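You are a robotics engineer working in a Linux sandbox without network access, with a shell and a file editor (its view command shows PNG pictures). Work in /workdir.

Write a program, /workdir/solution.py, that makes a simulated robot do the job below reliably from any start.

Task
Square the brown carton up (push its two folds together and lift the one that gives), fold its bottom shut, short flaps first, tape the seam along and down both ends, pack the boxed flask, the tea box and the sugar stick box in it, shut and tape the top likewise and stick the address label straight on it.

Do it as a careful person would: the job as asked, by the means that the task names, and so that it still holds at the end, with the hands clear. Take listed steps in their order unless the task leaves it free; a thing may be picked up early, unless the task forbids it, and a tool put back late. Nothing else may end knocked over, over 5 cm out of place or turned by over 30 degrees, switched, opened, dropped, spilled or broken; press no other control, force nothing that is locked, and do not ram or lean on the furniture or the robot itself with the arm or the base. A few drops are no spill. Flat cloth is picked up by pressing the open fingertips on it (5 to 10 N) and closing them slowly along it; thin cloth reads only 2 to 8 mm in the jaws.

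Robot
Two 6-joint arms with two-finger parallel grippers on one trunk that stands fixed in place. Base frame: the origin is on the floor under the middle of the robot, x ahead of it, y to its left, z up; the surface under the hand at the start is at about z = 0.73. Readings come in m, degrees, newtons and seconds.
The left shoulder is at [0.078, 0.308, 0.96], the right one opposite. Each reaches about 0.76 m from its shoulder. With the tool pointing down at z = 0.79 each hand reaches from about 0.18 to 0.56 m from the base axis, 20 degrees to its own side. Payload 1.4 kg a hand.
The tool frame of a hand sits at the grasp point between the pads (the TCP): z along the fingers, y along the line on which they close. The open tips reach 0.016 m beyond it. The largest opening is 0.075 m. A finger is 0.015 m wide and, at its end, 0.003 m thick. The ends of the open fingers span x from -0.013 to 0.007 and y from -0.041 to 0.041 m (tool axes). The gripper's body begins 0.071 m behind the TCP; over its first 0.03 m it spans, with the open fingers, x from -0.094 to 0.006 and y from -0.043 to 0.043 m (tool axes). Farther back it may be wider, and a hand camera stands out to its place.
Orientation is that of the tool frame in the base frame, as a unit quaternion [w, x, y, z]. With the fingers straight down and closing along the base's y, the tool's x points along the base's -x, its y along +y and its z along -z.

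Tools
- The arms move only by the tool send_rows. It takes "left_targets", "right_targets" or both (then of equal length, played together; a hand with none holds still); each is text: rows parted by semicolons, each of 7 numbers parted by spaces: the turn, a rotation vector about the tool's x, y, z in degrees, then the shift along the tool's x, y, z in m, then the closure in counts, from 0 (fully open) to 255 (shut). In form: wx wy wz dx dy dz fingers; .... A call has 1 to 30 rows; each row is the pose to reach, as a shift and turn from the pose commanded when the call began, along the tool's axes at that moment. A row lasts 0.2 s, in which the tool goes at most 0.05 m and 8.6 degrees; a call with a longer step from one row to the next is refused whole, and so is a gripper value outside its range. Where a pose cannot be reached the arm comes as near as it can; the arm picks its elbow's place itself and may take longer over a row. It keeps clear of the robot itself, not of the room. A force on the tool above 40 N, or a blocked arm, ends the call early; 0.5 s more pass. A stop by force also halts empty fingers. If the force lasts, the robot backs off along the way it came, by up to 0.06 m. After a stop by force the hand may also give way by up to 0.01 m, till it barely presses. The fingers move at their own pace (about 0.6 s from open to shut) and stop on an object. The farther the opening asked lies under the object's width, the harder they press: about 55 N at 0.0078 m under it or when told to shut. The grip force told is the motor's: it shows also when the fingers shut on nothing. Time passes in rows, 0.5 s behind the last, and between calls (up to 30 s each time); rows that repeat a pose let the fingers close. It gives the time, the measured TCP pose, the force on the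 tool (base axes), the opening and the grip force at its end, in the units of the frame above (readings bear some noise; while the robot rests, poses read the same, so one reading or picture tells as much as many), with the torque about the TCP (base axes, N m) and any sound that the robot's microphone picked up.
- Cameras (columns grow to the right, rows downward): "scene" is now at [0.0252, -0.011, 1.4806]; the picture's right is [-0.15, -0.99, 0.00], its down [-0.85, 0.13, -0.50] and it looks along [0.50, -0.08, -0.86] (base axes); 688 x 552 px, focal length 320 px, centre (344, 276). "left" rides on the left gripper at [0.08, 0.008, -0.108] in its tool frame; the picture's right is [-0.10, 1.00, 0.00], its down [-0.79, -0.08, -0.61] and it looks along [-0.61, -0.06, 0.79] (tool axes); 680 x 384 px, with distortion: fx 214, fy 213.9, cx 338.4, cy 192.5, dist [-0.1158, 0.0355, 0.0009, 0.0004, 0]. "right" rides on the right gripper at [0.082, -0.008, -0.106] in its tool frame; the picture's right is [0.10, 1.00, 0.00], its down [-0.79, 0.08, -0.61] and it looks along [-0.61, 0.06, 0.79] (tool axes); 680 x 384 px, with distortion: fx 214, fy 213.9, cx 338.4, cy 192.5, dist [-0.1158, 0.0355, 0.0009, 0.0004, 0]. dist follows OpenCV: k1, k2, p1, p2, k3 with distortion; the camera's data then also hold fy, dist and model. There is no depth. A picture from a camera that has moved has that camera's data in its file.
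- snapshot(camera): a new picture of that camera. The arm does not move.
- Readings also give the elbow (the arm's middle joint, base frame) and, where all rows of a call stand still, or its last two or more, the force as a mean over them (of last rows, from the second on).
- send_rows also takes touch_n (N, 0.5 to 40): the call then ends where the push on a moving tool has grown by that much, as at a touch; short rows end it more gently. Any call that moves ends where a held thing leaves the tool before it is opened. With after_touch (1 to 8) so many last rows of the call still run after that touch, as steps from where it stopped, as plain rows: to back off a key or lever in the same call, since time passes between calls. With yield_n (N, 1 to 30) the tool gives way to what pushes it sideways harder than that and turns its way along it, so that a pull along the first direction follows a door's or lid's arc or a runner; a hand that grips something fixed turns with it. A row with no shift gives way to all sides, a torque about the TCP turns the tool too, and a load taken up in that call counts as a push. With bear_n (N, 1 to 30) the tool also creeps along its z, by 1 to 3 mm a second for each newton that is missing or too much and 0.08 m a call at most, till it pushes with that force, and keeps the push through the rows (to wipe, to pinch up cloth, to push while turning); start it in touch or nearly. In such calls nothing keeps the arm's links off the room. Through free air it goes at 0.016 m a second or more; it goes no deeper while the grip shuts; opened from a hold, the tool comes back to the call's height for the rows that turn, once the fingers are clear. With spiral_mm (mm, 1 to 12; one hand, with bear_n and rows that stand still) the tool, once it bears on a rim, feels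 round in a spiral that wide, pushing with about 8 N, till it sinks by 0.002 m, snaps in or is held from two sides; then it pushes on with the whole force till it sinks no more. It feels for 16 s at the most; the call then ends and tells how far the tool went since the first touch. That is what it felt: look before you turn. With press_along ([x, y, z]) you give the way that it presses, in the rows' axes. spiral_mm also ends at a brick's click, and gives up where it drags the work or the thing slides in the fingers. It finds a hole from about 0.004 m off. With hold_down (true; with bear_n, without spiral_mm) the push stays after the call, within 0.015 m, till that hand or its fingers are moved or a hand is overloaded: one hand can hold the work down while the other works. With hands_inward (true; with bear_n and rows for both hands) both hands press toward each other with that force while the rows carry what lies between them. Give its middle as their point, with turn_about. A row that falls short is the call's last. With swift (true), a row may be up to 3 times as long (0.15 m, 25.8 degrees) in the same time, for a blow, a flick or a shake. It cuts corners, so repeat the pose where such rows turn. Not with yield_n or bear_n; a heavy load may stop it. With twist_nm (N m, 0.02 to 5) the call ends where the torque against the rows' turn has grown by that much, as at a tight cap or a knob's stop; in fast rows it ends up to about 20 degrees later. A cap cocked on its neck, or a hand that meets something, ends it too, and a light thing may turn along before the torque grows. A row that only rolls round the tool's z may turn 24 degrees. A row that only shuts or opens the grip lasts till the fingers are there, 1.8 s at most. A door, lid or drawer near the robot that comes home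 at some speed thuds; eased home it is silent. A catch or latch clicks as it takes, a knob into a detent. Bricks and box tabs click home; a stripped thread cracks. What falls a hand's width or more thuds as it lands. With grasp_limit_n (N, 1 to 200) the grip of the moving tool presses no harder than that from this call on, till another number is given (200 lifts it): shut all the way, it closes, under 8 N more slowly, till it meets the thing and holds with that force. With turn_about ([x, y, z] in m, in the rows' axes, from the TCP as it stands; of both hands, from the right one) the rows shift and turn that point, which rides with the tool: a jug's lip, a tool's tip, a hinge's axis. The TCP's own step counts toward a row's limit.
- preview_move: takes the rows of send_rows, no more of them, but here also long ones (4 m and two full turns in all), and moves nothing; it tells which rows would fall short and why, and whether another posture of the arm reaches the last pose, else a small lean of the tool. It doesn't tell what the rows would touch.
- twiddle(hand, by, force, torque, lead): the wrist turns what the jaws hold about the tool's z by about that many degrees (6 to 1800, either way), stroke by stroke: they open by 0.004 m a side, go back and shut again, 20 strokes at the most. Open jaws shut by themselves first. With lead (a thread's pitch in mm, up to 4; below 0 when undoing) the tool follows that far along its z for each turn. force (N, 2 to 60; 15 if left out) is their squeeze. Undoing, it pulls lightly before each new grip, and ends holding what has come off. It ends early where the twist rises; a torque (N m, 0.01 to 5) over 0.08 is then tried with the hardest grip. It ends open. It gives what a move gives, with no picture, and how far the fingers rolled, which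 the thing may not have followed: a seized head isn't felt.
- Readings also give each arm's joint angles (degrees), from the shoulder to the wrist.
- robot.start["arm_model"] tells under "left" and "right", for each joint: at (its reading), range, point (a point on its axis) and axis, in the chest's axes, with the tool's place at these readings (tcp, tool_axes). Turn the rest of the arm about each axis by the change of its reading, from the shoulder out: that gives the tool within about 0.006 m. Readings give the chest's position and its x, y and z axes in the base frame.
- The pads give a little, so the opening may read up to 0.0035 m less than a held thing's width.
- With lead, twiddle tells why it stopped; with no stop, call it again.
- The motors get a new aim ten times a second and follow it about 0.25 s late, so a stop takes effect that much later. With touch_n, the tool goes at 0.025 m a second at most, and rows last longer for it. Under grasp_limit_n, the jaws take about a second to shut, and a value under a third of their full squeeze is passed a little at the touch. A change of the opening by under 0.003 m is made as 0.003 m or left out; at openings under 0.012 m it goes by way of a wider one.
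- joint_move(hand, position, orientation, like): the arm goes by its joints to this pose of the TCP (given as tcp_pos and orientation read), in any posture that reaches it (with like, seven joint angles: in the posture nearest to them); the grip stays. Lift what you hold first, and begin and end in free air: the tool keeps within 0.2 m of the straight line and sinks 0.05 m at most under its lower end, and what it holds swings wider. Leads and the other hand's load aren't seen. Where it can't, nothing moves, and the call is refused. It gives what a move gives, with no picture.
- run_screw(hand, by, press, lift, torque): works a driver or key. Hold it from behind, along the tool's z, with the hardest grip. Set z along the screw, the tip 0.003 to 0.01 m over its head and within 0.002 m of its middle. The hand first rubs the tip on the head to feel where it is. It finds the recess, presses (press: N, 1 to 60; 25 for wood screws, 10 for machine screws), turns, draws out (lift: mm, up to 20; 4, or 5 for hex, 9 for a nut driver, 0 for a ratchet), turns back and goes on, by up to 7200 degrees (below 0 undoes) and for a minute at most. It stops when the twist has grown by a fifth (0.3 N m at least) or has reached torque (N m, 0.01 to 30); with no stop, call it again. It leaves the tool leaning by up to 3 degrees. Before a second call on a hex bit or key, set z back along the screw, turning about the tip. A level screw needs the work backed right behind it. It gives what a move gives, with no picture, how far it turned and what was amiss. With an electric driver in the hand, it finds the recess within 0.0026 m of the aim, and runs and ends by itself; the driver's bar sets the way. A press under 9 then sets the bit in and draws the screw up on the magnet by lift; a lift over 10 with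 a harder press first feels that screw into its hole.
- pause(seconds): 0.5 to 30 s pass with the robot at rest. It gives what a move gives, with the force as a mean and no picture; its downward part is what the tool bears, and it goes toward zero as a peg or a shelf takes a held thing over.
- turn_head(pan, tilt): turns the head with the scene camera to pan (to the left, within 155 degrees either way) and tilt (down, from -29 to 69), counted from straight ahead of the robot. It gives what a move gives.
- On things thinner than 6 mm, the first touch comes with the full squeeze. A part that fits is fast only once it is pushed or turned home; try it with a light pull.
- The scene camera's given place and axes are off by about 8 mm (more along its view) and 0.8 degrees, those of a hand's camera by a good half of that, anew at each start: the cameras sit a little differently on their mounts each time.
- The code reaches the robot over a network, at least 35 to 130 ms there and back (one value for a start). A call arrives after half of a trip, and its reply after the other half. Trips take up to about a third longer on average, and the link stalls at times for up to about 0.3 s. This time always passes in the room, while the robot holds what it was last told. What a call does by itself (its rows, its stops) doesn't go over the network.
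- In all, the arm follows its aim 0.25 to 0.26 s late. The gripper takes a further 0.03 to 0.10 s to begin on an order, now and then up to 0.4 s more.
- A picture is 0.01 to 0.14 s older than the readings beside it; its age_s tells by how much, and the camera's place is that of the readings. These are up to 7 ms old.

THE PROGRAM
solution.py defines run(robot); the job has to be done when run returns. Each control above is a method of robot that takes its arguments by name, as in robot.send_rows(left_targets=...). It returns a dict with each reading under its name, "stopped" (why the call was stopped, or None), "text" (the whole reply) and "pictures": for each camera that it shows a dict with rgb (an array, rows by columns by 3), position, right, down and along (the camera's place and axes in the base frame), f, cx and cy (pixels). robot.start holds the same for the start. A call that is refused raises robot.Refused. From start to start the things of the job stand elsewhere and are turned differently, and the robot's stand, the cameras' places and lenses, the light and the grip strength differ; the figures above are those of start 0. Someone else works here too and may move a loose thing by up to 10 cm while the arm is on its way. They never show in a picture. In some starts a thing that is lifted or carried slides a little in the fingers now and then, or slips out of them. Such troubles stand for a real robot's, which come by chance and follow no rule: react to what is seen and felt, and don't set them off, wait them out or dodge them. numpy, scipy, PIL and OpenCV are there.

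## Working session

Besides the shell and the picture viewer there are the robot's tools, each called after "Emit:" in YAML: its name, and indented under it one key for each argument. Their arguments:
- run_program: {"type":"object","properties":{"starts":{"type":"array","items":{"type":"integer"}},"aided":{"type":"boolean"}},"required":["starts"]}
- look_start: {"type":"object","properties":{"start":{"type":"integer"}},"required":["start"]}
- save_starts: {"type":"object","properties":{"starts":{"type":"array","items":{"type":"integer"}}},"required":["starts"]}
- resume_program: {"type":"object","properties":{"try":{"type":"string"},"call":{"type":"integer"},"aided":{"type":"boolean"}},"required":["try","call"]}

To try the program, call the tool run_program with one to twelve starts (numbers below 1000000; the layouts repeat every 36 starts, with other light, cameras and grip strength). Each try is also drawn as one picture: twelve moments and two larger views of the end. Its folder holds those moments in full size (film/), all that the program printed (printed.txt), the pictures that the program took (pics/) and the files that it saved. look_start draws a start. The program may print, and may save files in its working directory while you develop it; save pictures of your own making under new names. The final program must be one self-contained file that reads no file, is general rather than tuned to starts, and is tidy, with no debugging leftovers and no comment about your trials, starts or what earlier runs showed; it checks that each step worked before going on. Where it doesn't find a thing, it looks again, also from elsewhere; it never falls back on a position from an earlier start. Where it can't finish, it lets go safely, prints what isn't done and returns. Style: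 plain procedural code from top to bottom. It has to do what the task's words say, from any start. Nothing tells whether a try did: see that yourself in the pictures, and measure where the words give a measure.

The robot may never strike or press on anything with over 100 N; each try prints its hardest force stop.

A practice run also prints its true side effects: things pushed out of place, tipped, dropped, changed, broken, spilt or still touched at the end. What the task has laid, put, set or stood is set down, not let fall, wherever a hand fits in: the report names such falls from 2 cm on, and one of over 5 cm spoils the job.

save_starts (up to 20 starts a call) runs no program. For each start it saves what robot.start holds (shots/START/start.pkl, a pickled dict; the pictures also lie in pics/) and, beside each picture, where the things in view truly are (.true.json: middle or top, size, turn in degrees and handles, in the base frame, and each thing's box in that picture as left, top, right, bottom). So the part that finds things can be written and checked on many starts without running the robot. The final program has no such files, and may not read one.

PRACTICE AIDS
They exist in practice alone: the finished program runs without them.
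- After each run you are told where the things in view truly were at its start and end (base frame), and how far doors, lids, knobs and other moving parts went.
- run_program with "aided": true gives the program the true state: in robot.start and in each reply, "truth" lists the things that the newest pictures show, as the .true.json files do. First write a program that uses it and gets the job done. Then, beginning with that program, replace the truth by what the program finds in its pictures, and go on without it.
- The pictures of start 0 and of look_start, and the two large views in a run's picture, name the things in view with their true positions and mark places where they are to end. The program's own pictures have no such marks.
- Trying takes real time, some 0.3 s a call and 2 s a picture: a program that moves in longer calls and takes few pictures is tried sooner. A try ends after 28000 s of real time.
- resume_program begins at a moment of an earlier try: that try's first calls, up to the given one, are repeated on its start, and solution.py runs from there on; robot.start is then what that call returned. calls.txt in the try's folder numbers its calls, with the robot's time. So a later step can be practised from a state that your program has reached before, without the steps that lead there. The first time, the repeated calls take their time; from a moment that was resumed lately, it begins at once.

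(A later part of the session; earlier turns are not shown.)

```bash
cd /workdir; cat src/3_things.py; cat src/8_plan.py
```

```text
# ---------------------------------------------------------------- moving loose things

# A grasp is a thing's name with the TCP's place and the tool's axes in the thing's own frame.
WEIGHT = {"flask": 2.5, "tea": 0.7, "sugar": 1.0, "gun": 3.8}
GUN_BALLS = np.array([[0.033, 0.0075, 0.029, 0.06], [0.1, -0.035, 0.029, 0.036], [0.135, -0.045, 0.029, 0.03],
                      [-0.09, -0.018, 0.029, 0.02], [-0.135, -0.018, 0.029, 0.02]])
HANDLE = np.array([-0.052, -0.018, 0.026])
FOR_TAPING = ("gun", HANDLE, tool(180, 105))


def box_grasp(name, pitch, ahead):
    return name, np.array([ahead, 0, THINGS[name][2][2] - 0.004]), tool(0, pitch)


def holding(grasp, origin, axes, width=0.0, borne=1.0, push=(0, 0, 0), at=(0, 0, 0)):
    """The way that puts a grasped thing's frame at `origin`, bears part of its weight and pushes at its point `at`."""
    name, spot, grip = grasp
    weight, balance = borne * WEIGHT[name] * Z, np.array([0.02 * (name == "gun"), 0, 0.025])
    twist = np.cross(axes @ (balance - spot), weight) + np.cross(axes @ (at - spot), push)
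    return way(origin + axes @ spot, axes @ grip, width, weight + push, twist=twist)


def over(grasp, place, rise, width=0.0, borne=0.0):
    return holding(grasp, place[0] + rise * Z, turn(Z, place[1]), width, borne)


def cover(grasp, size=None):
    """Balls, in the tool's axes, that cover a grasped thing."""
    name, spot, grip = grasp
    balls = GUN_BALLS
    if name in BOXES:
        length, width, height = size
        balls = np.array([[x, 0, height / 2, 0.65 * width] for x in np.linspace(-0.5, 0.5, 4) * (length - width)])
    return [np.c_[(balls[:, :3] - spot) @ grip, balls[:, 3]]]


def grasp_ease(hand, grasp, place, things):
    return ease(hand, [over(grasp, place, rise, WIDE) for rise in (0, 0.075)], things)


def pick_up(hand, grasp, yaw):
    """Takes a thing, whose yaw is counted as `yaw`, and lifts it a little."""
    name = grasp[0]
    place = THINGS[name] = (THINGS[name][0], yaw, THINGS[name][2])
    travel(hand, over(grasp, place, 0.06, WIDE))
    if find(name, look(hand)) and apart(place, THINGS[name]) < (0.022 if name == "gun" else 0.015):
        place = blend(place, (THINGS[name][0], yaw + wrap(THINGS[name][1] - yaw, 180)), 0 if name == "gun" else 0.6)
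    else:
        rest(hand)
        survey(name)
        check(apart(place, THINGS[name]) < 0.012, "the %s was moved" % name)
        travel(hand, over(grasp, place, 0.06, WIDE))
    move(hand, over(grasp, place, 0.04, WIDE), speed=0.1)
    trim(hand)
    move(hand, over(grasp, place, 0, WIDE), speed=0.08)
    check(lag(hand)[2] < 0.01, "the fingers don't get down beside the " + name)
    move(hand, over(grasp, place, 0), grasp_limit_n=200 if name == "gun" else 14)
    check(opening(hand) > 0.015, "the %s isn't in the jaws" % name)
    length, width, height = THINGS.pop(name)[2]
    if name in BOXES and abs(opening(hand) + 0.001 - height) < abs(opening(hand) + 0.001 - width):
        width, height = height, width
    ARMS[hand].update(held=cover(grasp, (length, width, height)), grasp=grasp, source=(*place[:2], (length, width, height)))
    move(hand, over(grasp, place, 0.01, borne=1), over(grasp, place, 0.075, borne=1), speed=0.08)
    glance()


def vacant(place, size):
    return all(gap((*place[:2], size), THINGS[name]) > 0.003 for name in BOXES if name in THINGS)


def put_down(hand, place):
    grasp = ARMS[hand]["grasp"]
    travel(hand, over(grasp, place, 0.075, borne=1))
    glance()
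    check(vacant(place, ARMS[hand]["source"][2]), "something lies where the %s is to go" % grasp[0])
    trim(hand)
    move(hand, over(grasp, place, 0.015, borne=1), speed=0.08)
    if lag(hand)[2] > 0.012:
        move(hand, over(grasp, place, 0.075, borne=1), speed=0.08)
        raise Trouble("the %s doesn't get down to the table" % grasp[0])
    move(hand, over(grasp, place, 0, borne=1), over(grasp, place, -0.004), speed=0.05)
    width = min(opening(hand) + 0.025, WIDE)
    ARMS[hand]["held"] = []
    THINGS[grasp[0]] = (*place[:2], ARMS[hand]["source"][2])
    move(hand, over(grasp, place, 0, width))
    move(hand, over(grasp, place, 0.07, width), speed=0.1)


def put_back(hand):
    """Sets down what a hand holds where it came from, or on the nearest free spot."""
    centre, yaw, size = ARMS[hand]["source"]
    spots = [(centre + distance * heading(angle), yaw) for distance in (0, 0.03, 0.06, 0.09, 0.12) for angle in range(0, 360, 45)]
    free = [spot for spot in spots if vacant(spot, size) and grasp_ease(hand, ARMS[hand]["grasp"], spot, obstacles()) > 0]
    put_down(hand, (free + spots)[0])


def let_go(hand):
    """Sets down what a hand holds, or opens it, and draws it back."""
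    untrim(hand)
    if ARMS[hand]["held"] and opening(hand) > 0.015:
        put_back(hand)
    else:
        (p, R), width = pose(hand), min(opening(hand) + 0.015, WIDE)
        ARMS[hand]["held"] = []
        move(hand, *[way(p, R, width)] * 3, way(p - 0.06 * R[:, 2] + 0.02 * Z, R, width), speed=0.08)


def gun_grasp(start, goal, things):
    """How well the gun can be carried from one place to another, and the best grasp for that."""
    best = -np.inf, None
    for axes in [tool(0, pitch) for pitch in (65, 75, 55, 85, 45, 38)] + [tool(180, pitch) for pitch in (105, 90, 75)]:
        rating = min(grasp_ease("right", ("gun", HANDLE, axes), place, things) for place in (start, goal))
        if rating > best[0]:
            best = rating, ("gun", HANDLE, axes)
    return best


def lead_gun(options, width, force):
    """Of several pairs of ways, takes the one that suits best: grips the gun's handle at the first and leads it to the second."""
    centre, yaw, _ = THINGS["gun"]
    things = obstacles("gun") + [(centre + turn(Z, yaw) @ [0.05, 0, 0], yaw, (0.13, 0.11, 0.045))]
    _, (p, R), (p1, R1) = max(options, key=lambda option: ease("right", [way(*option[1], width), way(*option[2], width)], things) - option[0])
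    travel("right", way(p - 0.05 * R[:, 2] + 0.03 * Z, R, width))
    move("right", way(p - 0.04 * R[:, 2], R), speed=0.08)
    trim("right")
    move("right", way(p, R), speed=0.06)
    move("right", way(p, R, 0), grasp_limit_n=force)
    move("right", way(p1, R1), speed=0.06, spin=25)
    move("right", *[way(p1, R1, width)] * 3, way(p1 - 0.08 * R1[:, 2] + 0.01 * Z, R1), speed=0.06)
    rest("right")


def draw_gun():
    """Draws the gun nearer over the table. The hand may be turned and leant against the handle, to reach further."""
    centre, yaw, _ = THINGS["gun"]
    shift, options = PLAN["gun"][0] - centre, []
    for back, end, pitch, swing, lean in product((0.01, 0.045, 0.08), (0, 180), (45, 55, 70), (0, -25, 25), (0, -15, 15, -30, 30)):
        p = centre + turn(Z, yaw) @ (HANDLE + [-back, 0, 0.0002 * abs(lean)])
        R = turn(Z, yaw + swing) @ turn(X, lean) @ tool(end, pitch)
        options.append(((abs(swing) + abs(lean)) / 80, (p, R), (p + shift * min(1, 0.11 / np.linalg.norm(shift)), R)))
    lead_gun(options, 0.064, 10)


def roll_gun():
    """Tips the gun over to its left, which is the way to its side plate."""
    centre, yaw, _ = THINGS["gun"]
    p, axes = centre + turn(Z, yaw) @ (HANDLE - 0.02 * X), turn(Z, yaw)
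    lead_gun([(0, (p, axes @ grip), (p + axes @ [0, 0.03, 0.016], axes @ turn(X, -48) @ grip))
              for grip in (tool(0, 65), tool(0, 55), tool(0, 80), tool(180, 100), tool(180, 115))], 0.06, 60)


def shift_gun(goal):
    """Carries the gun to a place. If it lies too far out or not on its side plate, that is put right first."""
    for _ in range(6):
        rating, grasp = gun_grasp(THINGS["gun"], goal, obstacles("gun"))
        near = np.linalg.norm((THINGS["gun"][0] - PLAN["gun"][0])[:2]) < 0.13
        if STATE["gun flat"] and (rating > 0.15 or near):
            pick_up("right", grasp, THINGS["gun"][1])
            put_down("right", goal)
            rest("right")
            survey("gun")
            return
        if near:
            roll_gun()
        else:
            draw_gun()
        survey("gun")
    raise Trouble("the gun can't be laid flat within reach")


def towing(box, hold, up, width=0.0):
    """A hand from above on a standing flap. The hold is the flap's number, the place along it, and the hand's swing and pitch."""
    flap, along, swing, pitch = hold
    outward = box[1] + 90 * (flap + 1)
    R, tip = tool(outward + swing, pitch), box[0] + turn(Z, outward) @ [(0.1218, 0.0868)[flap % 2], along, up]
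    return way(tip - R @ TIP, R, width)


def tow(place):
    """Draws the open carton by one of its flaps to a place, or as far toward it as one hold reaches."""
    start, things, goal = find_carton(), obstacles("carton"), on_rim(STATE["form"], place)

    def rating(option):
        hand, part, *hold = option
        return part + min(0.6, ease(hand, [towing(box, hold, up, 0.05) for box in (start, blend(start, goal, part)) for up in (0.055, 0.12)], things))

    hand, part, *hold = max(product(HANDS, (1, 0.6), range(4), (0, -0.045, 0.045), (-90, 90), (75, 62, 90, 110, 125)), key=rating)
    goal = blend(start, goal, part)
    travel(hand, towing(start, hold, 0.125, 0.06))
    confirm_carton()
    move(hand, towing(start, hold, 0.058, 0.06), speed=0.08)
    move(hand, towing(start, hold, 0.058), grasp_limit_n=40)
    check(opening(hand) > 0.0012, "a flap isn't in the jaws")
    move(hand, *[towing(blend(start, goal, part), hold, 0.06) for part in np.linspace(0.1, 1, 10)], speed=0.06, spin=20)
    note_carton(STATE["form"], goal)
    move(hand, *[towing(goal, hold, up, 0.04) for up in (0.06, 0.06, 0.06, 0.125)], speed=0.08)
    rest(hand)
    return find_carton()


def dragging(place, spot, rise=0.0, push=(0, 0, 0)):
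    """Open fingertips on a spot of the carton's top: how far to the left of its middle, how high, and the hand's swing."""
    along, top, swing = spot
    R, tip = tool(place[1] + swing, 80), on_table(*place[0][:2]) + along * heading(place[1] + 90) + (top + rise) * Z
    return way(tip - R @ TIP, R, WIDE, push, tip)


def drag(start, goal, spots, press):
    """Slides the carton over the table with fingertips pressed on each hand's spot. Only two hands can turn it."""
    def through(*stages, speed):
        follow({hand: [dragging(blend(start, goal, part), spot, rise, press * (0.45 * pull * pulls[hand] - down * Z))
                       for part, rise, down, pull in stages] for hand, spot in spots.items()}, speed=speed, spin=20)

    goal, pulls = blend(start, goal, 1 + min(0.4, 0.02 / len(spots) / apart(start, goal))), {}
    for hand, spot in spots.items():
        shift = dragging(goal, spot)[0] - dragging(start, spot)[0]
        pulls[hand] = shift / max(np.linalg.norm(shift), 0.02)
        travel(hand, dragging(start, spot, 0.05))
    confirm_carton()
    through((0, 0.015, 0, 0), speed=0.08)
    trim(*spots)
    through((0, 0, 0, 0), (0, 0, 1, 0), speed=0.05)
    through(*[(part, 0, 1, 1) for part in (0, 0.25, 0.5, 0.75, 1)], speed=0.06)
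    through((1, 0, 1, 0), (1, 0, 0, 0), (1, 0.06, 0, 0), speed=0.08)


def slide_to(goal):
    """Slides the shut carton to a place, unless it is near enough, and returns how it then stands."""
    box = find_carton(SHUT)
    for _ in range(3):
        if apart(box, (goal[0], box[1])) > 0.02:
            drag(box, (goal[0], box[1]), {"right": (0, RIM[STATE["form"]] + 0.004, 0)}, 8)
            note_carton(STATE["form"], (goal[0], box[1]), SHUT)
            rest("right")
            box = find_carton(SHUT)
    return box


# ---------------------------------------------------------------- where the work is done

def clear(thing, things, overhang):
    """How well a footprint keeps off the things and on the table, on the scale of `ease`."""
    corners = posed([block(0, thing[2])], *thing[0][:2], thing[1])[0]
    near, left = STATE["edges"]
    return min(corners[:, 0].min() - near + overhang, left - corners[:, 1].max() + overhang, *[gap(thing, other) for other in things]) / 0.02


def choose(stage, x, y, yaw, turns, *ratings, span=0.12):
    """Plans a stage at the place near a nominal one whose worst rating is best. A place chosen before is preferred."""
    steps = np.arange(-span, span + 0.001, 0.02)
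    options = [(np.hypot(dx, dy) / 0.4 + abs(more) / 100, (on_table(x + dx, y + dy), yaw + more)) for dx in steps for dy in steps for more in turns]
    if stage in PLAN:
        options.append((np.hypot(*(PLAN[stage][0][:2] - (x, y))) / 0.4 - 0.3, PLAN[stage]))
    score = -np.inf
    for cost, place in sorted(options, key=lambda option: option[0]):
        value = 0.8
        for rating in ratings:
            if value - cost > score:
                value = min(value, rating(place))
        if value - cost > score:
            PLAN[stage], score = place, value - cost
            STATE.setdefault("scores", {})[stage] = value
    return PLAN[stage]


def squaring_zone(flat):
    return flat[0] + 0.055 * heading(flat[1] + 90), flat[1], (0.273, SPAN + 0.11, 0.18)


def make_plan():
    """Chooses the places, given the things that stay where they are. Returns the footprints that the boxes have to keep off."""
    fixed, zones = obstacles(*BOXES, "flat", "carton", "gun"), []
    centre, yaw, _ = STATE["gun place"]
    back = choose("gun back", *centre[:2], yaw, (0, -9, 9, -17, 17), lambda place: gun_grasp(place, place, fixed)[0] + 0.4, span=0.02)
    choose("gun", 0.42, -0.5, 65, (0, -10, 10, -20), lambda place: clear((*place, (0.2, 0.1, 0.06)), fixed, 0.015),
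           lambda place: grasp_ease("right", FOR_TAPING, place, fixed), lambda place: gun_grasp(back, place, fixed)[0] + 0.4)
    near = fixed + [(*PLAN["gun"], (0.307, 0.125, 0.058))]

    def stands(place, overhang=0.07):
        return clear(carton_at("upright", place), fixed, overhang)

    for form in ("upright",) if "bottom taped" in DONE else ("upright", "bottom up"):
        shut = choose("shut " + form, 0.455, -0.15, 5, (0, -7, 7), stands, lambda place: folding_ease(on_rim(form, place), near))
        tape = choose("tape " + form, 0.46, -0.13, 60, (0, -5, 7, 14), stands, lambda place: stands(blend(shut, place, 0.5)),
                      lambda place: taping_ease(on_rim(form, place), fixed),
                      lambda place: 1 if form == "upright" else tumbling_ease(place, place, HIGH_HOLD, near))
        if form == "bottom up":
            zones += [carton_at(form, blend(shut, tape, part)) for part in (0, 0.5, 1)]
    pack = choose("pack", 0.44, -0.08, 50, (0, -15, 15), lambda place: stands(place, 0.09), lambda place: packing_ease(place, fixed),
                  lambda place: pinching_ease(on_rim("upright", place), near),
                  lambda place: standing_ease("on end", place, (place[0], place[1] - 90), near, 3)[0])
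    tipped = (pack[0], pack[1] - 90)
    zones.append(carton_at("upright", THINGS["carton"] if STATE["form"] == "upright" else pack))
    if STATE["form"] not in ("on end", "upright"):
        centre, yaw = (THINGS["carton"] if "bottom taped" in DONE else PLAN["tape bottom up"])[:2]
        PLAN.pop("lift", None)
        start = choose("lift", *centre[:2], yaw, (0, -7, -14), stands, lambda place: 0.3 + tumbling_ease(place, place, LOW_HOLD, near), span=0.1)
        on_end = choose("on end", 0.43, -0.11, 0, (0, -10, -20), lambda place: clear(carton_at("on end", place), fixed, 0.07),
                        lambda place: min(clear(part, fixed, 0.15) for part in swept(start, place) + trail("on end", place, tipped)),
                        lambda place: tumbling_ease(start, place, TIPPING[1:] + ((90, 0.05, 0.03),), near),
                        lambda place: standing_ease("on end", place, tipped, near)[0])
        zones += [carton_at("bottom up", start), carton_at("on end", on_end), *swept(start, on_end), *trail("on end", on_end, tipped)]
    if "flat" in THINGS:
        flat, around = THINGS["flat"], obstacles(*BOXES, "flat")
        centre, yaw = choose("square", *flat[0][:2], flat[1], [0] + [yaw - flat[1] for yaw in (-15, -5, 5, 15, 25)],
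                             lambda place: clear(squaring_zone(place), around, 0.08), lambda place: squaring_ease(place, around),
                             lambda place: standing_ease("lying", tube_of(place), PLAN["shut bottom up"], around)[0],
                             lambda place: 1 if abs(place[1] - flat[1]) < 4 else turning_ease((place, (place[0], flat[1])), around) + 0.3, span=0.16)
        zones += [flat, squaring_zone((centre, yaw)), (centre + (SPAN / 2 + 0.07) * heading(yaw + 90), yaw, (0.2, 0.14, 0.1))]
    if "top taped" in DONE:
        centre, yaw, _ = THINGS["carton"]
        choose("label", *centre[:2], yaw, (0,), stands, lambda place: labelling_ease(place, fixed), span=0.16)
    return zones


def parked(name, things, zones):
    """How well a box keeps out of the way and lies ready for packing."""
    others = [thing for other, thing in things.items() if other not in (name, "flat", "carton")]
    room_left = min(clear(things[name], zones + others, 0.025), 1)
    return room_left if room_left < 0 else min(room_left, packing_yaw(name, {**dict(enumerate(others)), name: things[name], "carton": zones_carton(zones)})[0])


def zones_carton(zones):
    return carton_at("upright", THINGS["carton"] if STATE["form"] == "upright" else PLAN["pack"])


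def shifting_grasp(name, goal, things):
    """The best hand, grasp and pair of yaws to take a box from where it lies to a goal."""
    others = [thing for other, thing in things.items() if other != name]
    options = []
    for hand in HANDS:
        for pitch, ahead in ((70, 0), (85, 0), (55, 0), (45, -0.03)):
            grasp = box_grasp(name, pitch, ahead)
            ends = [max((grasp_ease(hand, grasp, (place[0], yaw), others), yaw) for yaw in (wrap(place[1]), wrap(place[1] + 180)))
                    for place in (things[name], goal)]
            options.append((min(ends[0][0], ends[1][0]), hand, grasp, ends[0][1], ends[1][1]))
            if options[-1][0] > 0.6:
                return options[-1]
    return max(options, key=lambda option: option[0])


def parking_moves(zones):
    """A few moves after which all boxes that lie on the table are well parked."""
    names = [name for name in BOXES if name in THINGS]
    near, left = STATE["edges"]
    chance, best, score = np.random.default_rng(0), [], min([parked(name, THINGS, zones) for name in names] + [1])
    for _ in range(60):
        if score > 0.25 - 0.15 * len(best):
            break
        things, moves, worst = dict(THINGS), [], 1
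        for name in chance.permutation(names):
            if parked(name, things, zones) < 0.3 or chance.random() < 0.2:
                spots = [(on_table(*chance.uniform((near + 0.04, 0.05), (0.6, min(left - 0.03, 0.42)))), chance.uniform(-100, 20), things[name][2]) for _ in range(80)]
                goal = max(spots, key=lambda spot: parked(name, {**things, name: spot}, zones) - apart(spot, things[name]))
                rating, *shift = shifting_grasp(name, goal, things)
                things[name], worst = goal, min(worst, rating + 0.3)
                moves.append((goal, *shift))
        value = min(worst, *[parked(name, things, zones) for name in names]) - 0.15 * len(moves)
        if value > score:
            best, score = moves, value
    STATE.setdefault("scores", {})["park"] = score
    return best


def prepare(*needed):
    """Looks at the table, plans the places and moves boxes that are in the way."""
    if "carton" in THINGS:
        find_carton()
    survey(*needed, *[name for name in BOXES if name not in DONE])
    for name in BOXES:
        if name in THINGS and STATE["form"] == "upright" and gap((THINGS[name][0], 0, (0, 0)), THINGS["carton"]) < 0:
            del THINGS[name]
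            DONE.add(name)
    moves = parking_moves(make_plan())
    for goal, hand, grasp, yaw, goal_yaw in moves:
        rest(*[other for other in HANDS if other != hand])
        pick_up(hand, grasp, yaw)
        put_down(hand, (goal[0], goal_yaw))
    if moves:
        rest(*HANDS)
        survey(*[name for name in needed if name not in DONE])
```

```bash
cd /workdir; cat src/2_vision.py | sed -n 1,330p
```

```text
# ---------------------------------------------------------------- pictures

# Colours are logarithms of red/green and blue/green, counted from the table's.
NEUTRAL = (0.18, -0.13)
BROWN = (0.38, -0.43)
ORANGE = (0.6, -0.83)
PLATE = block((0.039, 0, 0.87), (0.238, 0.856, 0))
FINGERS = [np.array(part) / 1000 for part in (
    [[5.6, -38.3, 16], [4.2, -41.2, 16], [-6.1, -37.5, 13.6], [-39.5, -37.5, -32.6], [7, -43.9, -12.8]],
    [[-39.5, -37.5, -32.6], [7, -43.9, -12.8], [7, -64.1, -61.7]],
    [[5, 37.7, 16], [4.8, 40.1, 16], [-7.4, 37.5, 14.9], [-39.7, 37.5, -36], [7, 43.9, -13.2]],
    [[-39.7, 37.5, -36], [7, 43.9, -13.2], [7, 59.4, -50.5], [7, 59.5, -70]])]


def project(view, points):
    d = (points - view["position"]) @ view["axes"]
    return view["middle"] + view["f"] * d[..., :2] / np.maximum(d[..., 2:], 0.02)


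def on_level(view, pixels, z):
    rays = np.c_[(pixels - view["middle"]) / view["f"], np.ones(len(pixels))] @ view["axes"].T
    return view["position"] + rays * (z - view["position"][2]) / rays[:, 2:]


def corrected(view, error):
    """The view of a camera that is shifted and turned on its mount."""
    return dict(view, position=view["position"] + view["axes"] @ error[:3], axes=view["axes"] @ Rotation.from_rotvec(error[3:]).as_matrix())


def carried(view, old, new):
    """The view of a camera that rides along from one pose of the tool to another."""
    R = new[1] @ old[1].T
    return dict(view, position=new[0] + R @ (view["position"] - old[0]), axes=R @ view["axes"])


def develop(picture, camera):
    """A picture without distortion and its colours, where the robot's readings place it."""
    rgb = np.asarray(picture["rgb"])
    if picture.get("dist") is not None:
        lens = np.array([[picture["f"], 0, picture["cx"]], [0, picture["fy"], picture["cy"]], [0, 0, 1]])
        rgb = cv2.undistort(rgb, lens, np.array(picture["dist"], float))
    light = np.log(cv2.GaussianBlur(rgb.astype(np.float32), (0, 0), 0.7) + 1)
    colour = np.dstack([light[..., 0] - light[..., 1], light[..., 2] - light[..., 1], light[..., 1]])
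    if camera not in STATE["table colour"]:
        bright = colour[colour[..., 2] > np.percentile(colour[..., 2], 30)]
        blueness = bright[:, 1] - bright[:, 0]
        STATE["table colour"][camera] = np.median(bright[blueness > np.percentile(blueness, 95) - 0.08], axis=0)
    return {"rgb": rgb, "colour": colour - STATE["table colour"][camera], "f": picture["f"], "position": np.array(picture["position"]),
            "axes": np.column_stack([picture[k] for k in ("right", "down", "along")]),
            "middle": np.array([picture["cx"], picture["cy"]]) - 0.5, "print": 7 if camera == "scene" else 31}


def look(camera="scene"):
    """A new picture, from where the camera truly is, with the parts marked that the robot hides."""
    picture = STATE["robot"].snapshot(camera=camera)["pictures"][camera]
    view = corrected(develop(picture, camera), STATE["mount"][camera])
    if camera in HANDS:
        view = carried(view, read_pose(camera), pose(camera))
    arms = np.zeros(view["rgb"].shape[:2], np.uint8)
    for hand in HANDS:
        middles, radii = present_body(hand)
        middles, radii = np.vstack([middles, np.linspace(root(hand), middles[0], 6)]), np.r_[radii, np.full(6, 0.06)]
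        for pixel, depth, radius in zip(project(view, middles), (middles - view["position"]) @ view["axes"][:, 2], radii):
            if depth > 0.05:
                cv2.circle(arms, (int(pixel[0]), int(pixel[1])), int(view["f"] * (radius + 0.02) / depth), 1, -1)
    grey = (distance(view, NEUTRAL) < 0.13) | (view["colour"][..., 2] < -1.6)
    solid = cv2.morphologyEx((grey * arms).astype(np.uint8), cv2.MORPH_OPEN, np.ones((4, 4)))
    if camera == "scene":
        solid |= outline(view, [PLATE])
    return dict(view, hidden=cv2.dilate(solid, np.ones((5, 5))) > 0)


def distance(view, colour):
    return np.hypot(view["colour"][..., 0] - colour[0], view["colour"][..., 1] - colour[1])


def tinted(view, colour):
    """Evidence for a colour: +1 on it, -1 on the table and on grey, NaN on other colours and behind the arms."""
    length = np.hypot(*colour)
    along = view["colour"][..., :2] @ colour / length
    aside = view["colour"][..., :2] @ (colour[1], -colour[0]) / length
    other = (np.abs(aside) > 0.16 + 0.1 * length) & (distance(view, NEUTRAL) > 0.13)
    evidence = np.where(distance(view, NEUTRAL) < 0.06, -1, np.clip(2 * along / length - 1, -1, 1))
    return np.where(other | view["hidden"], np.nan, evidence).astype(np.float32)


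def without_print(evidence, width):
    """Evidence for a convex thing with the print and the glare on it left out; these may cut it by this width."""
    patches = cv2.morphologyEx(cv2.morphologyEx((evidence > 0).astype(np.uint8), cv2.MORPH_OPEN, np.ones((3, 3))), cv2.MORPH_CLOSE, np.ones((width, width)))
    for contour in cv2.findContours(patches, cv2.RETR_EXTERNAL, cv2.CHAIN_APPROX_SIMPLE)[0]:
        hull = cv2.convexHull(contour)
        if cv2.contourArea(hull) < 1.7 * cv2.contourArea(contour):
            cv2.fillConvexPoly(patches, hull, 1)
    return np.where((cv2.erode(patches, np.ones((5, 5))) > 0) & ~(evidence > 0.5), 0.5, evidence)


def in_front(view, points):
    return ((points - view["position"]) @ view["axes"][:, 2]).min() > 0.03


def outline(view, parts):
    mask = np.zeros(view["rgb"].shape[:2], np.uint8)
    for part in parts:
        if in_front(view, part):
            cv2.fillConvexPoly(mask, cv2.convexHull(np.round(16 * project(view, part)).astype(np.int32)), 1, shift=4)
    return mask


def edge_points(view, parts, evidence, reach):
    """Where the evidence steps down near the outline of the parts: the two corners of each edge, the place between
    them, the outward direction and the pixel."""
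    uv, first, spots = project(view, np.concatenate(parts)), 0, [np.zeros((0, 3))]
    for part in parts:
        hull = first + cv2.convexHull(uv[first:first + len(part)].astype(np.float32), returnPoints=False)[:, 0]
        first += len(part)
        for i, j in zip(hull, np.roll(hull, -1)) if in_front(view, part) else ():
            count = min(int(np.linalg.norm(uv[j] - uv[i]) / 2.5), 60)
            spots.append(np.c_[np.full(count, i), np.full(count, j), (np.arange(count) + 0.5) / max(count, 1)])
    i, j, part = np.concatenate(spots).T
    i, j, part = i.astype(int), j.astype(int), part[:, None]
    along = (uv[j] - uv[i]) / np.linalg.norm(uv[j] - uv[i], axis=1)[:, None]
    out = along[:, ::-1] * [1, -1]
    at = uv[i] + part * (uv[j] - uv[i])
    outer = map_coordinates(outline(view, parts), (at + 1.8 * out).T[::-1], order=0, cval=1) == 0
    i, j, part, along, out, at = (a[outer] for a in (i, j, part, along, out, at))
    offsets = np.arange(-reach - 2, reach + 2.1, 0.25)
    across = at[:, None] + offsets[:, None] * out[:, None]
    line = np.mean([map_coordinates(evidence, (across + k * along[:, None]).T[::-1], order=1, cval=np.nan).T for k in (-1, 0, 1)], axis=0)
    step = np.nan_to_num(sum(line[:, 8 - k:len(offsets) - 8 - k] - line[:, 8 + k:len(offsets) - 8 + k] for k in (2, 4, 6, 8)) / 8)
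    best = (step * (1 - 0.3 * (offsets[8:-8] / reach) ** 2)).argmax(1)
    keep = (step.max(1) > 0.3) & (best > 0) & (best < step.shape[1] - 1)
    return [a[keep] for a in (i, j, part, out, at + offsets[8 + best][:, None] * out)]


def fit(scenes, guess, spread, reaches=(10, 6, 3, 2)):
    """Moves a model till its outline lies on the steps of the evidence. scenes(x) gives, for each picture, the view,
    the model's convex parts and the evidence. Returns x and how many points of the outline agree with it."""
    x, spread = np.array(guess, float), np.array(spread, float)
    for reach in reaches:
        found = [edge_points(*scene, reach) for scene in scenes(x)]

        def misfit(x):
            gaps = []
            for (view, parts, _), (i, j, part, out, at) in zip(scenes(x), found):
                uv = project(view, np.concatenate(parts))
                gaps.append(((uv[i] + part * (uv[j] - uv[i]) - at) * out).sum(1))
            return np.concatenate(gaps)

        gaps, step = misfit(x), np.zeros(len(x))
        slopes = np.column_stack([(misfit(x + 0.01 * change) - gaps) / 0.01 for change in np.diag(spread)])
        for scale in (1, 0.5, 0.25, 0.25, 0.25):
            weights = 1 / (1 + ((gaps + slopes @ step) / (scale * reach)) ** 2) / max(reach, 3) ** 2
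            step = -np.linalg.solve(slopes.T * weights @ slopes + np.eye(len(x)), slopes.T * weights @ gaps + (x - guess) / spread)
        x = x + step * spread
    return x, int((np.abs(gaps + slopes @ step) < 1).sum())


def climb(view, model, evidence, guess, spread):
    """Shifts a model till it covers as much of the evidence as it can. Returns what it covers and its parameters."""
    evidence, reluctance = np.nan_to_num(evidence), 3 + 0.001 * outline(view, model(guess)).sum()

    def cover(x):
        mask = outline(view, model(x))
        left, top, width, height = cv2.boundingRect(mask)
        window = np.s_[top:top + height, left:left + width]
        return (evidence[window] * mask[window]).sum() - reluctance * (((x - guess) / spread) ** 2).sum()

    x = np.array(guess, float)
    best = cover(x)
    for scale in (1, 0.5, 0.25, 0.12):
        for _ in range(8):
            before = best
            for change in np.vstack([np.diag(spread), -np.diag(spread)]) * scale:
                score = cover(x + change)
                if score > best:
                    best, x = score, x + change
            if best == before:
                break
    return best, x


def locate(view, model, evidence, guesses, spread):
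    """The parameters of a model that suit a picture best, and how well they do: 1 for a whole and sharp match."""
    spread = np.array(spread, float)
    x = max((climb(view, model, evidence, np.array(guess, float), spread) for guess in guesses), key=lambda found: found[0])[1]
    x = fit(lambda x: [(view, model(x), evidence)], x, spread)[0]
    mask = outline(view, model(x))
    width = int(np.sqrt(mask.sum()) / 8) * 2 + 5
    band = np.ones((width, width))
    inside, around = evidence[mask > cv2.erode(mask, band)], evidence[cv2.dilate(mask, band) > mask]
    if min(np.isfinite(inside).sum() - 0.2 * len(inside), np.isfinite(around).sum() - 0.15 * len(around)) <= 0:
        return x, 0.0
    return x, (np.nanmean(inside) - np.nanmean(around)) / 2


def blobs(view, evidence, z, count=2):
    """Where the largest patches of evidence lie over the table, taken to be at the height z."""
    mask = cv2.morphologyEx((np.nan_to_num(evidence) > 0).astype(np.uint8), cv2.MORPH_CLOSE, np.ones((5, 5)))
    _, _, stats, middles = cv2.connectedComponentsWithStats(cv2.morphologyEx(mask, cv2.MORPH_OPEN, np.ones((3, 3))))
    spots = on_level(view, middles[1:], z)[np.argsort(-stats[1:, cv2.CC_STAT_AREA]), :2]
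    near, left = STATE["edges"]
    return spots[(spots[:, 0] > near - 0.05) & (spots[:, 0] < 1.05) & (spots[:, 1] < left + 0.05) & (spots[:, 1] > -0.9)][:count]


# ---------------------------------------------------------------- the things

BOXES = {"flask": ((0.17, 0.054, 0.054), (-0.13, 0.07)), "tea": ((0.115, 0.052, 0.042), (-0.27, -0.46)), "sugar": ((0.11, 0.045, 0.035), (0.63, 0.07))}
ROLL = np.array([[0.033 + 0.055 * cos(a), 0.0075 + 0.055 * sin(a), w] for a in range(0, 360, 20) for w in (-0.024, 0.024)])
GUN = [ROLL, block((-0.09, -0.018, 0), (0.126, 0.022, 0.03))]
LABEL = block((-0.026, 0, 0.075), (0.114, 0.076, 0))
LEAFLET = np.array([[-0.0965, -0.21, 0], [-0.0965, 0.21, 0], [0.06, -0.21, 0.265], [0.06, 0.21, 0.265]])
FLAT = [np.array([[u + du, v, np.interp(v, (0.035, 0.203), (0.0135, 0.0055))] for du in (0, 0.091) for v in strip])
        for u in (-0.1365, -0.0455, 0.0455) for strip in ((0.203, 0.12), (0.12, 0.035), (0.035, -0.045), (-0.045, -0.125), (-0.125, -0.203))]


def shape(name, view):
    """A thing's parts in its own frame, the evidence for it in a picture, its size and the yaws at which to look for it."""
    light = np.where(view["hidden"], np.nan, view["colour"][..., 2])
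    if name in BOXES:
        size, colour = BOXES[name]
        size = THINGS[name][2] if name in THINGS else size
        return [block((0, 0, size[2] / 2), size)], without_print(tinted(view, colour), view["print"]), size, range(0, 180, 45)
    if name == "gun":
        warm = np.maximum(view["colour"][..., :2] @ (1.0, -1.0) - 0.3, 2 * view["colour"][..., 0] - 1.2)
        warm = np.where(np.isnan(light) | (distance(view, BROWN) < 0.12), np.nan, np.clip(3 * warm - 1.5, -1, 1))
        return [part + 0.029 * Z for part in GUN], warm, (0.307, 0.125, 0.058), range(0, 360, 45)
    if name == "feeder":
        grey = (distance(view, (0.08, -0.04)) < 0.2) & (view["colour"][..., 0] > -0.06)
        dark = np.where(grey & ~view["hidden"], np.clip(-2.5 * light - 1.2, -1, 1), -1)
        between = cv2.morphologyEx(cv2.morphologyEx((dark > 0).astype(np.uint8), cv2.MORPH_OPEN, np.ones((2, 2))), cv2.MORPH_CLOSE, np.ones((35, 35)))
        dark = np.where(distance(view, NEUTRAL) < 0.12, np.where(between, 1, np.nan), dark)
        return [block((0, 0, 0.0375), (0.118, 0.12, 0.075)), LABEL], dark, (0.156, 0.12, 0.075), (-20, 20)
    if name == "leaflet":
        white = np.where(distance(view, NEUTRAL) < 0.1, np.clip(8 * light - 2.4, -1, 1), -1)
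        return [LEAFLET], without_print(np.where(np.isnan(light), np.nan, white), 31), (0.193, 0.42, 0.265, 30), (-15, 15)
    return FLAT, tinted(view, BROWN), (0.273, 0.413, 0.014), (-20, 20)


def locate_handle(view):
    """The gun's place going by its red handle alone, which shows however the gun lies, and how well that is seen."""
    orange = cv2.morphologyEx((distance(view, ORANGE) < 0.2).astype(np.uint8), cv2.MORPH_OPEN, np.ones((2, 2)))
    for contour in cv2.findContours(orange, cv2.RETR_EXTERNAL, cv2.CHAIN_APPROX_SIMPLE)[0]:
        cv2.fillConvexPoly(orange, cv2.convexHull(contour), 1)
    red = np.where(view["hidden"] | (orange > 0), np.nan, np.clip(4 * view["colour"][..., 0] - 2.8, -1, 1))
    found = [(None, 0)]
    for spot in blobs(view, red, TABLE + 0.022, 4):
        x, match = locate(view, lambda x: posed([block(0.022 * Z, (0.09, 0.024, 0.024))], *x), red, [(*spot, yaw) for yaw in range(0, 180, 45)], (0.02, 0.02, 12))
        roll, yaw = max((orange[outline(view, posed([block((0.12, 0, 0.05), 0.1)], *x[:2], yaw)) > 0].sum(), yaw) for yaw in (x[2], x[2] + 180))
        found.append(((*(x[:2] + turn(Z, yaw)[:2, :2] @ (0.108, 0.018)), yaw), match * (roll > 20)))
    return max(found, key=lambda option: option[1])


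def find(name, view):
    """Looks for a thing near where it was, then anywhere on the table, and notes its place. Returns how well it is seen, or 0."""
    parts, evidence, size, yaws = shape(name, view)

    def near(guesses):
        return locate(view, lambda x: posed(parts, *x), evidence, guesses, (0.02, 0.02, 12)) if guesses else (None, 0)

    x, match = near([(*THINGS[name][0][:2], THINGS[name][1])] if name in THINGS else [])
    handle, seen = locate_handle(view) if name == "gun" and match < 0.68 else (None, 0)
    if seen > 0.5 or match < 0.6:
        guesses = [handle] if seen > 0.5 else [(*spot, yaw) for spot in blobs(view, evidence, TABLE + size[2] / 2) for yaw in yaws]
        x, match = max((x, match), near(guesses), key=lambda found: found[1])
    if name == "gun":
        STATE["gun flat"] = match > 0.62
        if not STATE["gun flat"] and seen > 0.5:
            x, match = handle, seen
    if match < 0.5:
        return 0
    THINGS[name] = (on_table(*x[:2]), wrap(x[2]), size)
    return match


def find_edges(view):
    """The x of the table's near edge and the y of its left edge."""
    blue = ((distance(view, (0, 0)) < 0.07) & (view["colour"][..., 2] > -0.45)).astype(np.uint8)
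    _, labels, stats, _ = cv2.connectedComponentsWithStats(cv2.morphologyEx(blue, cv2.MORPH_OPEN, np.ones((3, 3))))
    areas = np.r_[0, stats[1:, cv2.CC_STAT_AREA]]
    spots = on_level(view, np.argwhere(areas[labels] > 0.15 * areas.max())[:, ::-1], TABLE)
    STATE["edges"] = np.percentile(spots[:, 0], 0.5), np.percentile(spots[:, 1], 99.7)


def survey(*needed):
    """Notes anew where the needed things are; where one isn't seen, looks again with the hands aside and the head turned."""
    for pan in (None, -10, 15, -35):
        if pan is not None:
            rest(*[hand for hand in HANDS if not ARMS[hand]["held"] and not ARMS[hand]["way"][3].any()])
            STATE["robot"].turn_head(pan=pan, tilt=62)
        view = look()
        needed = [name for name in needed if not find(name, view)]
        if pan is not None:
            STATE["robot"].turn_head(pan=-10, tilt=62)
        if not needed:
            return
    raise Trouble("can't find the " + " and the ".join(needed))


def glance():
    """Notes things that have clearly been moved. The arms may hide too much of them to tell more."""
    view = look()
    for name, before in list(THINGS.items()):
        if name in (*BOXES, "gun") and find(name, view) and np.linalg.norm(THINGS[name][0] - before[0]) < 0.025:
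            THINGS[name] = before


# ---------------------------------------------------------------- the carton

# A standing carton's yaw points to its far long wall; a lying one's along its flaps, from the near ones to the far ones.
RIM = {"bottom up": 0.187, "upright": 0.105}
LYING = {"lying": (0.273, 0.247, 0.177), "on end": (0.193, 0.177, 0.247)}
FLAP = 0.085
OPEN, SHUT = (0, 0, 0, 0), (90, 90, 90, 90)


def carton_parts(form, shear, folds):
    """The walls and the upper flaps (left, near, right, far), which are folded inward by these angles."""
    if form in LYING:
        walls = block((0, 0, LYING[form][2] / 2), LYING[form])
        return [walls + np.outer(walls[:, 2], sin(shear) * Y + (cos(shear) - 1) * Z)]
    rim = np.array([[x, y + x * sin(shear), RIM[form]] for x, y in ((0.0885, 0.1235), (-0.0885, 0.1235), (-0.0885, -0.1235), (0.0885, -0.1235))])
    parts = [np.vstack([rim, rim * [1, 1, 0]])]
    for a, b, fold in zip(rim, np.roll(rim, -1, axis=0), folds):
        edge = FLAP * (cos(fold) * Z + sin(fold) * np.cross(Z, b - a) / np.linalg.norm(b - a))
        parts.append(np.array([a, b, a + edge, b + edge]))
    return parts


def carton_at(form, place, folds=OPEN):
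    size = LYING[form] if form in LYING else (0.177, 0.247, RIM[form] + 0.004 + FLAP * cos(min(*folds, 90)))
```

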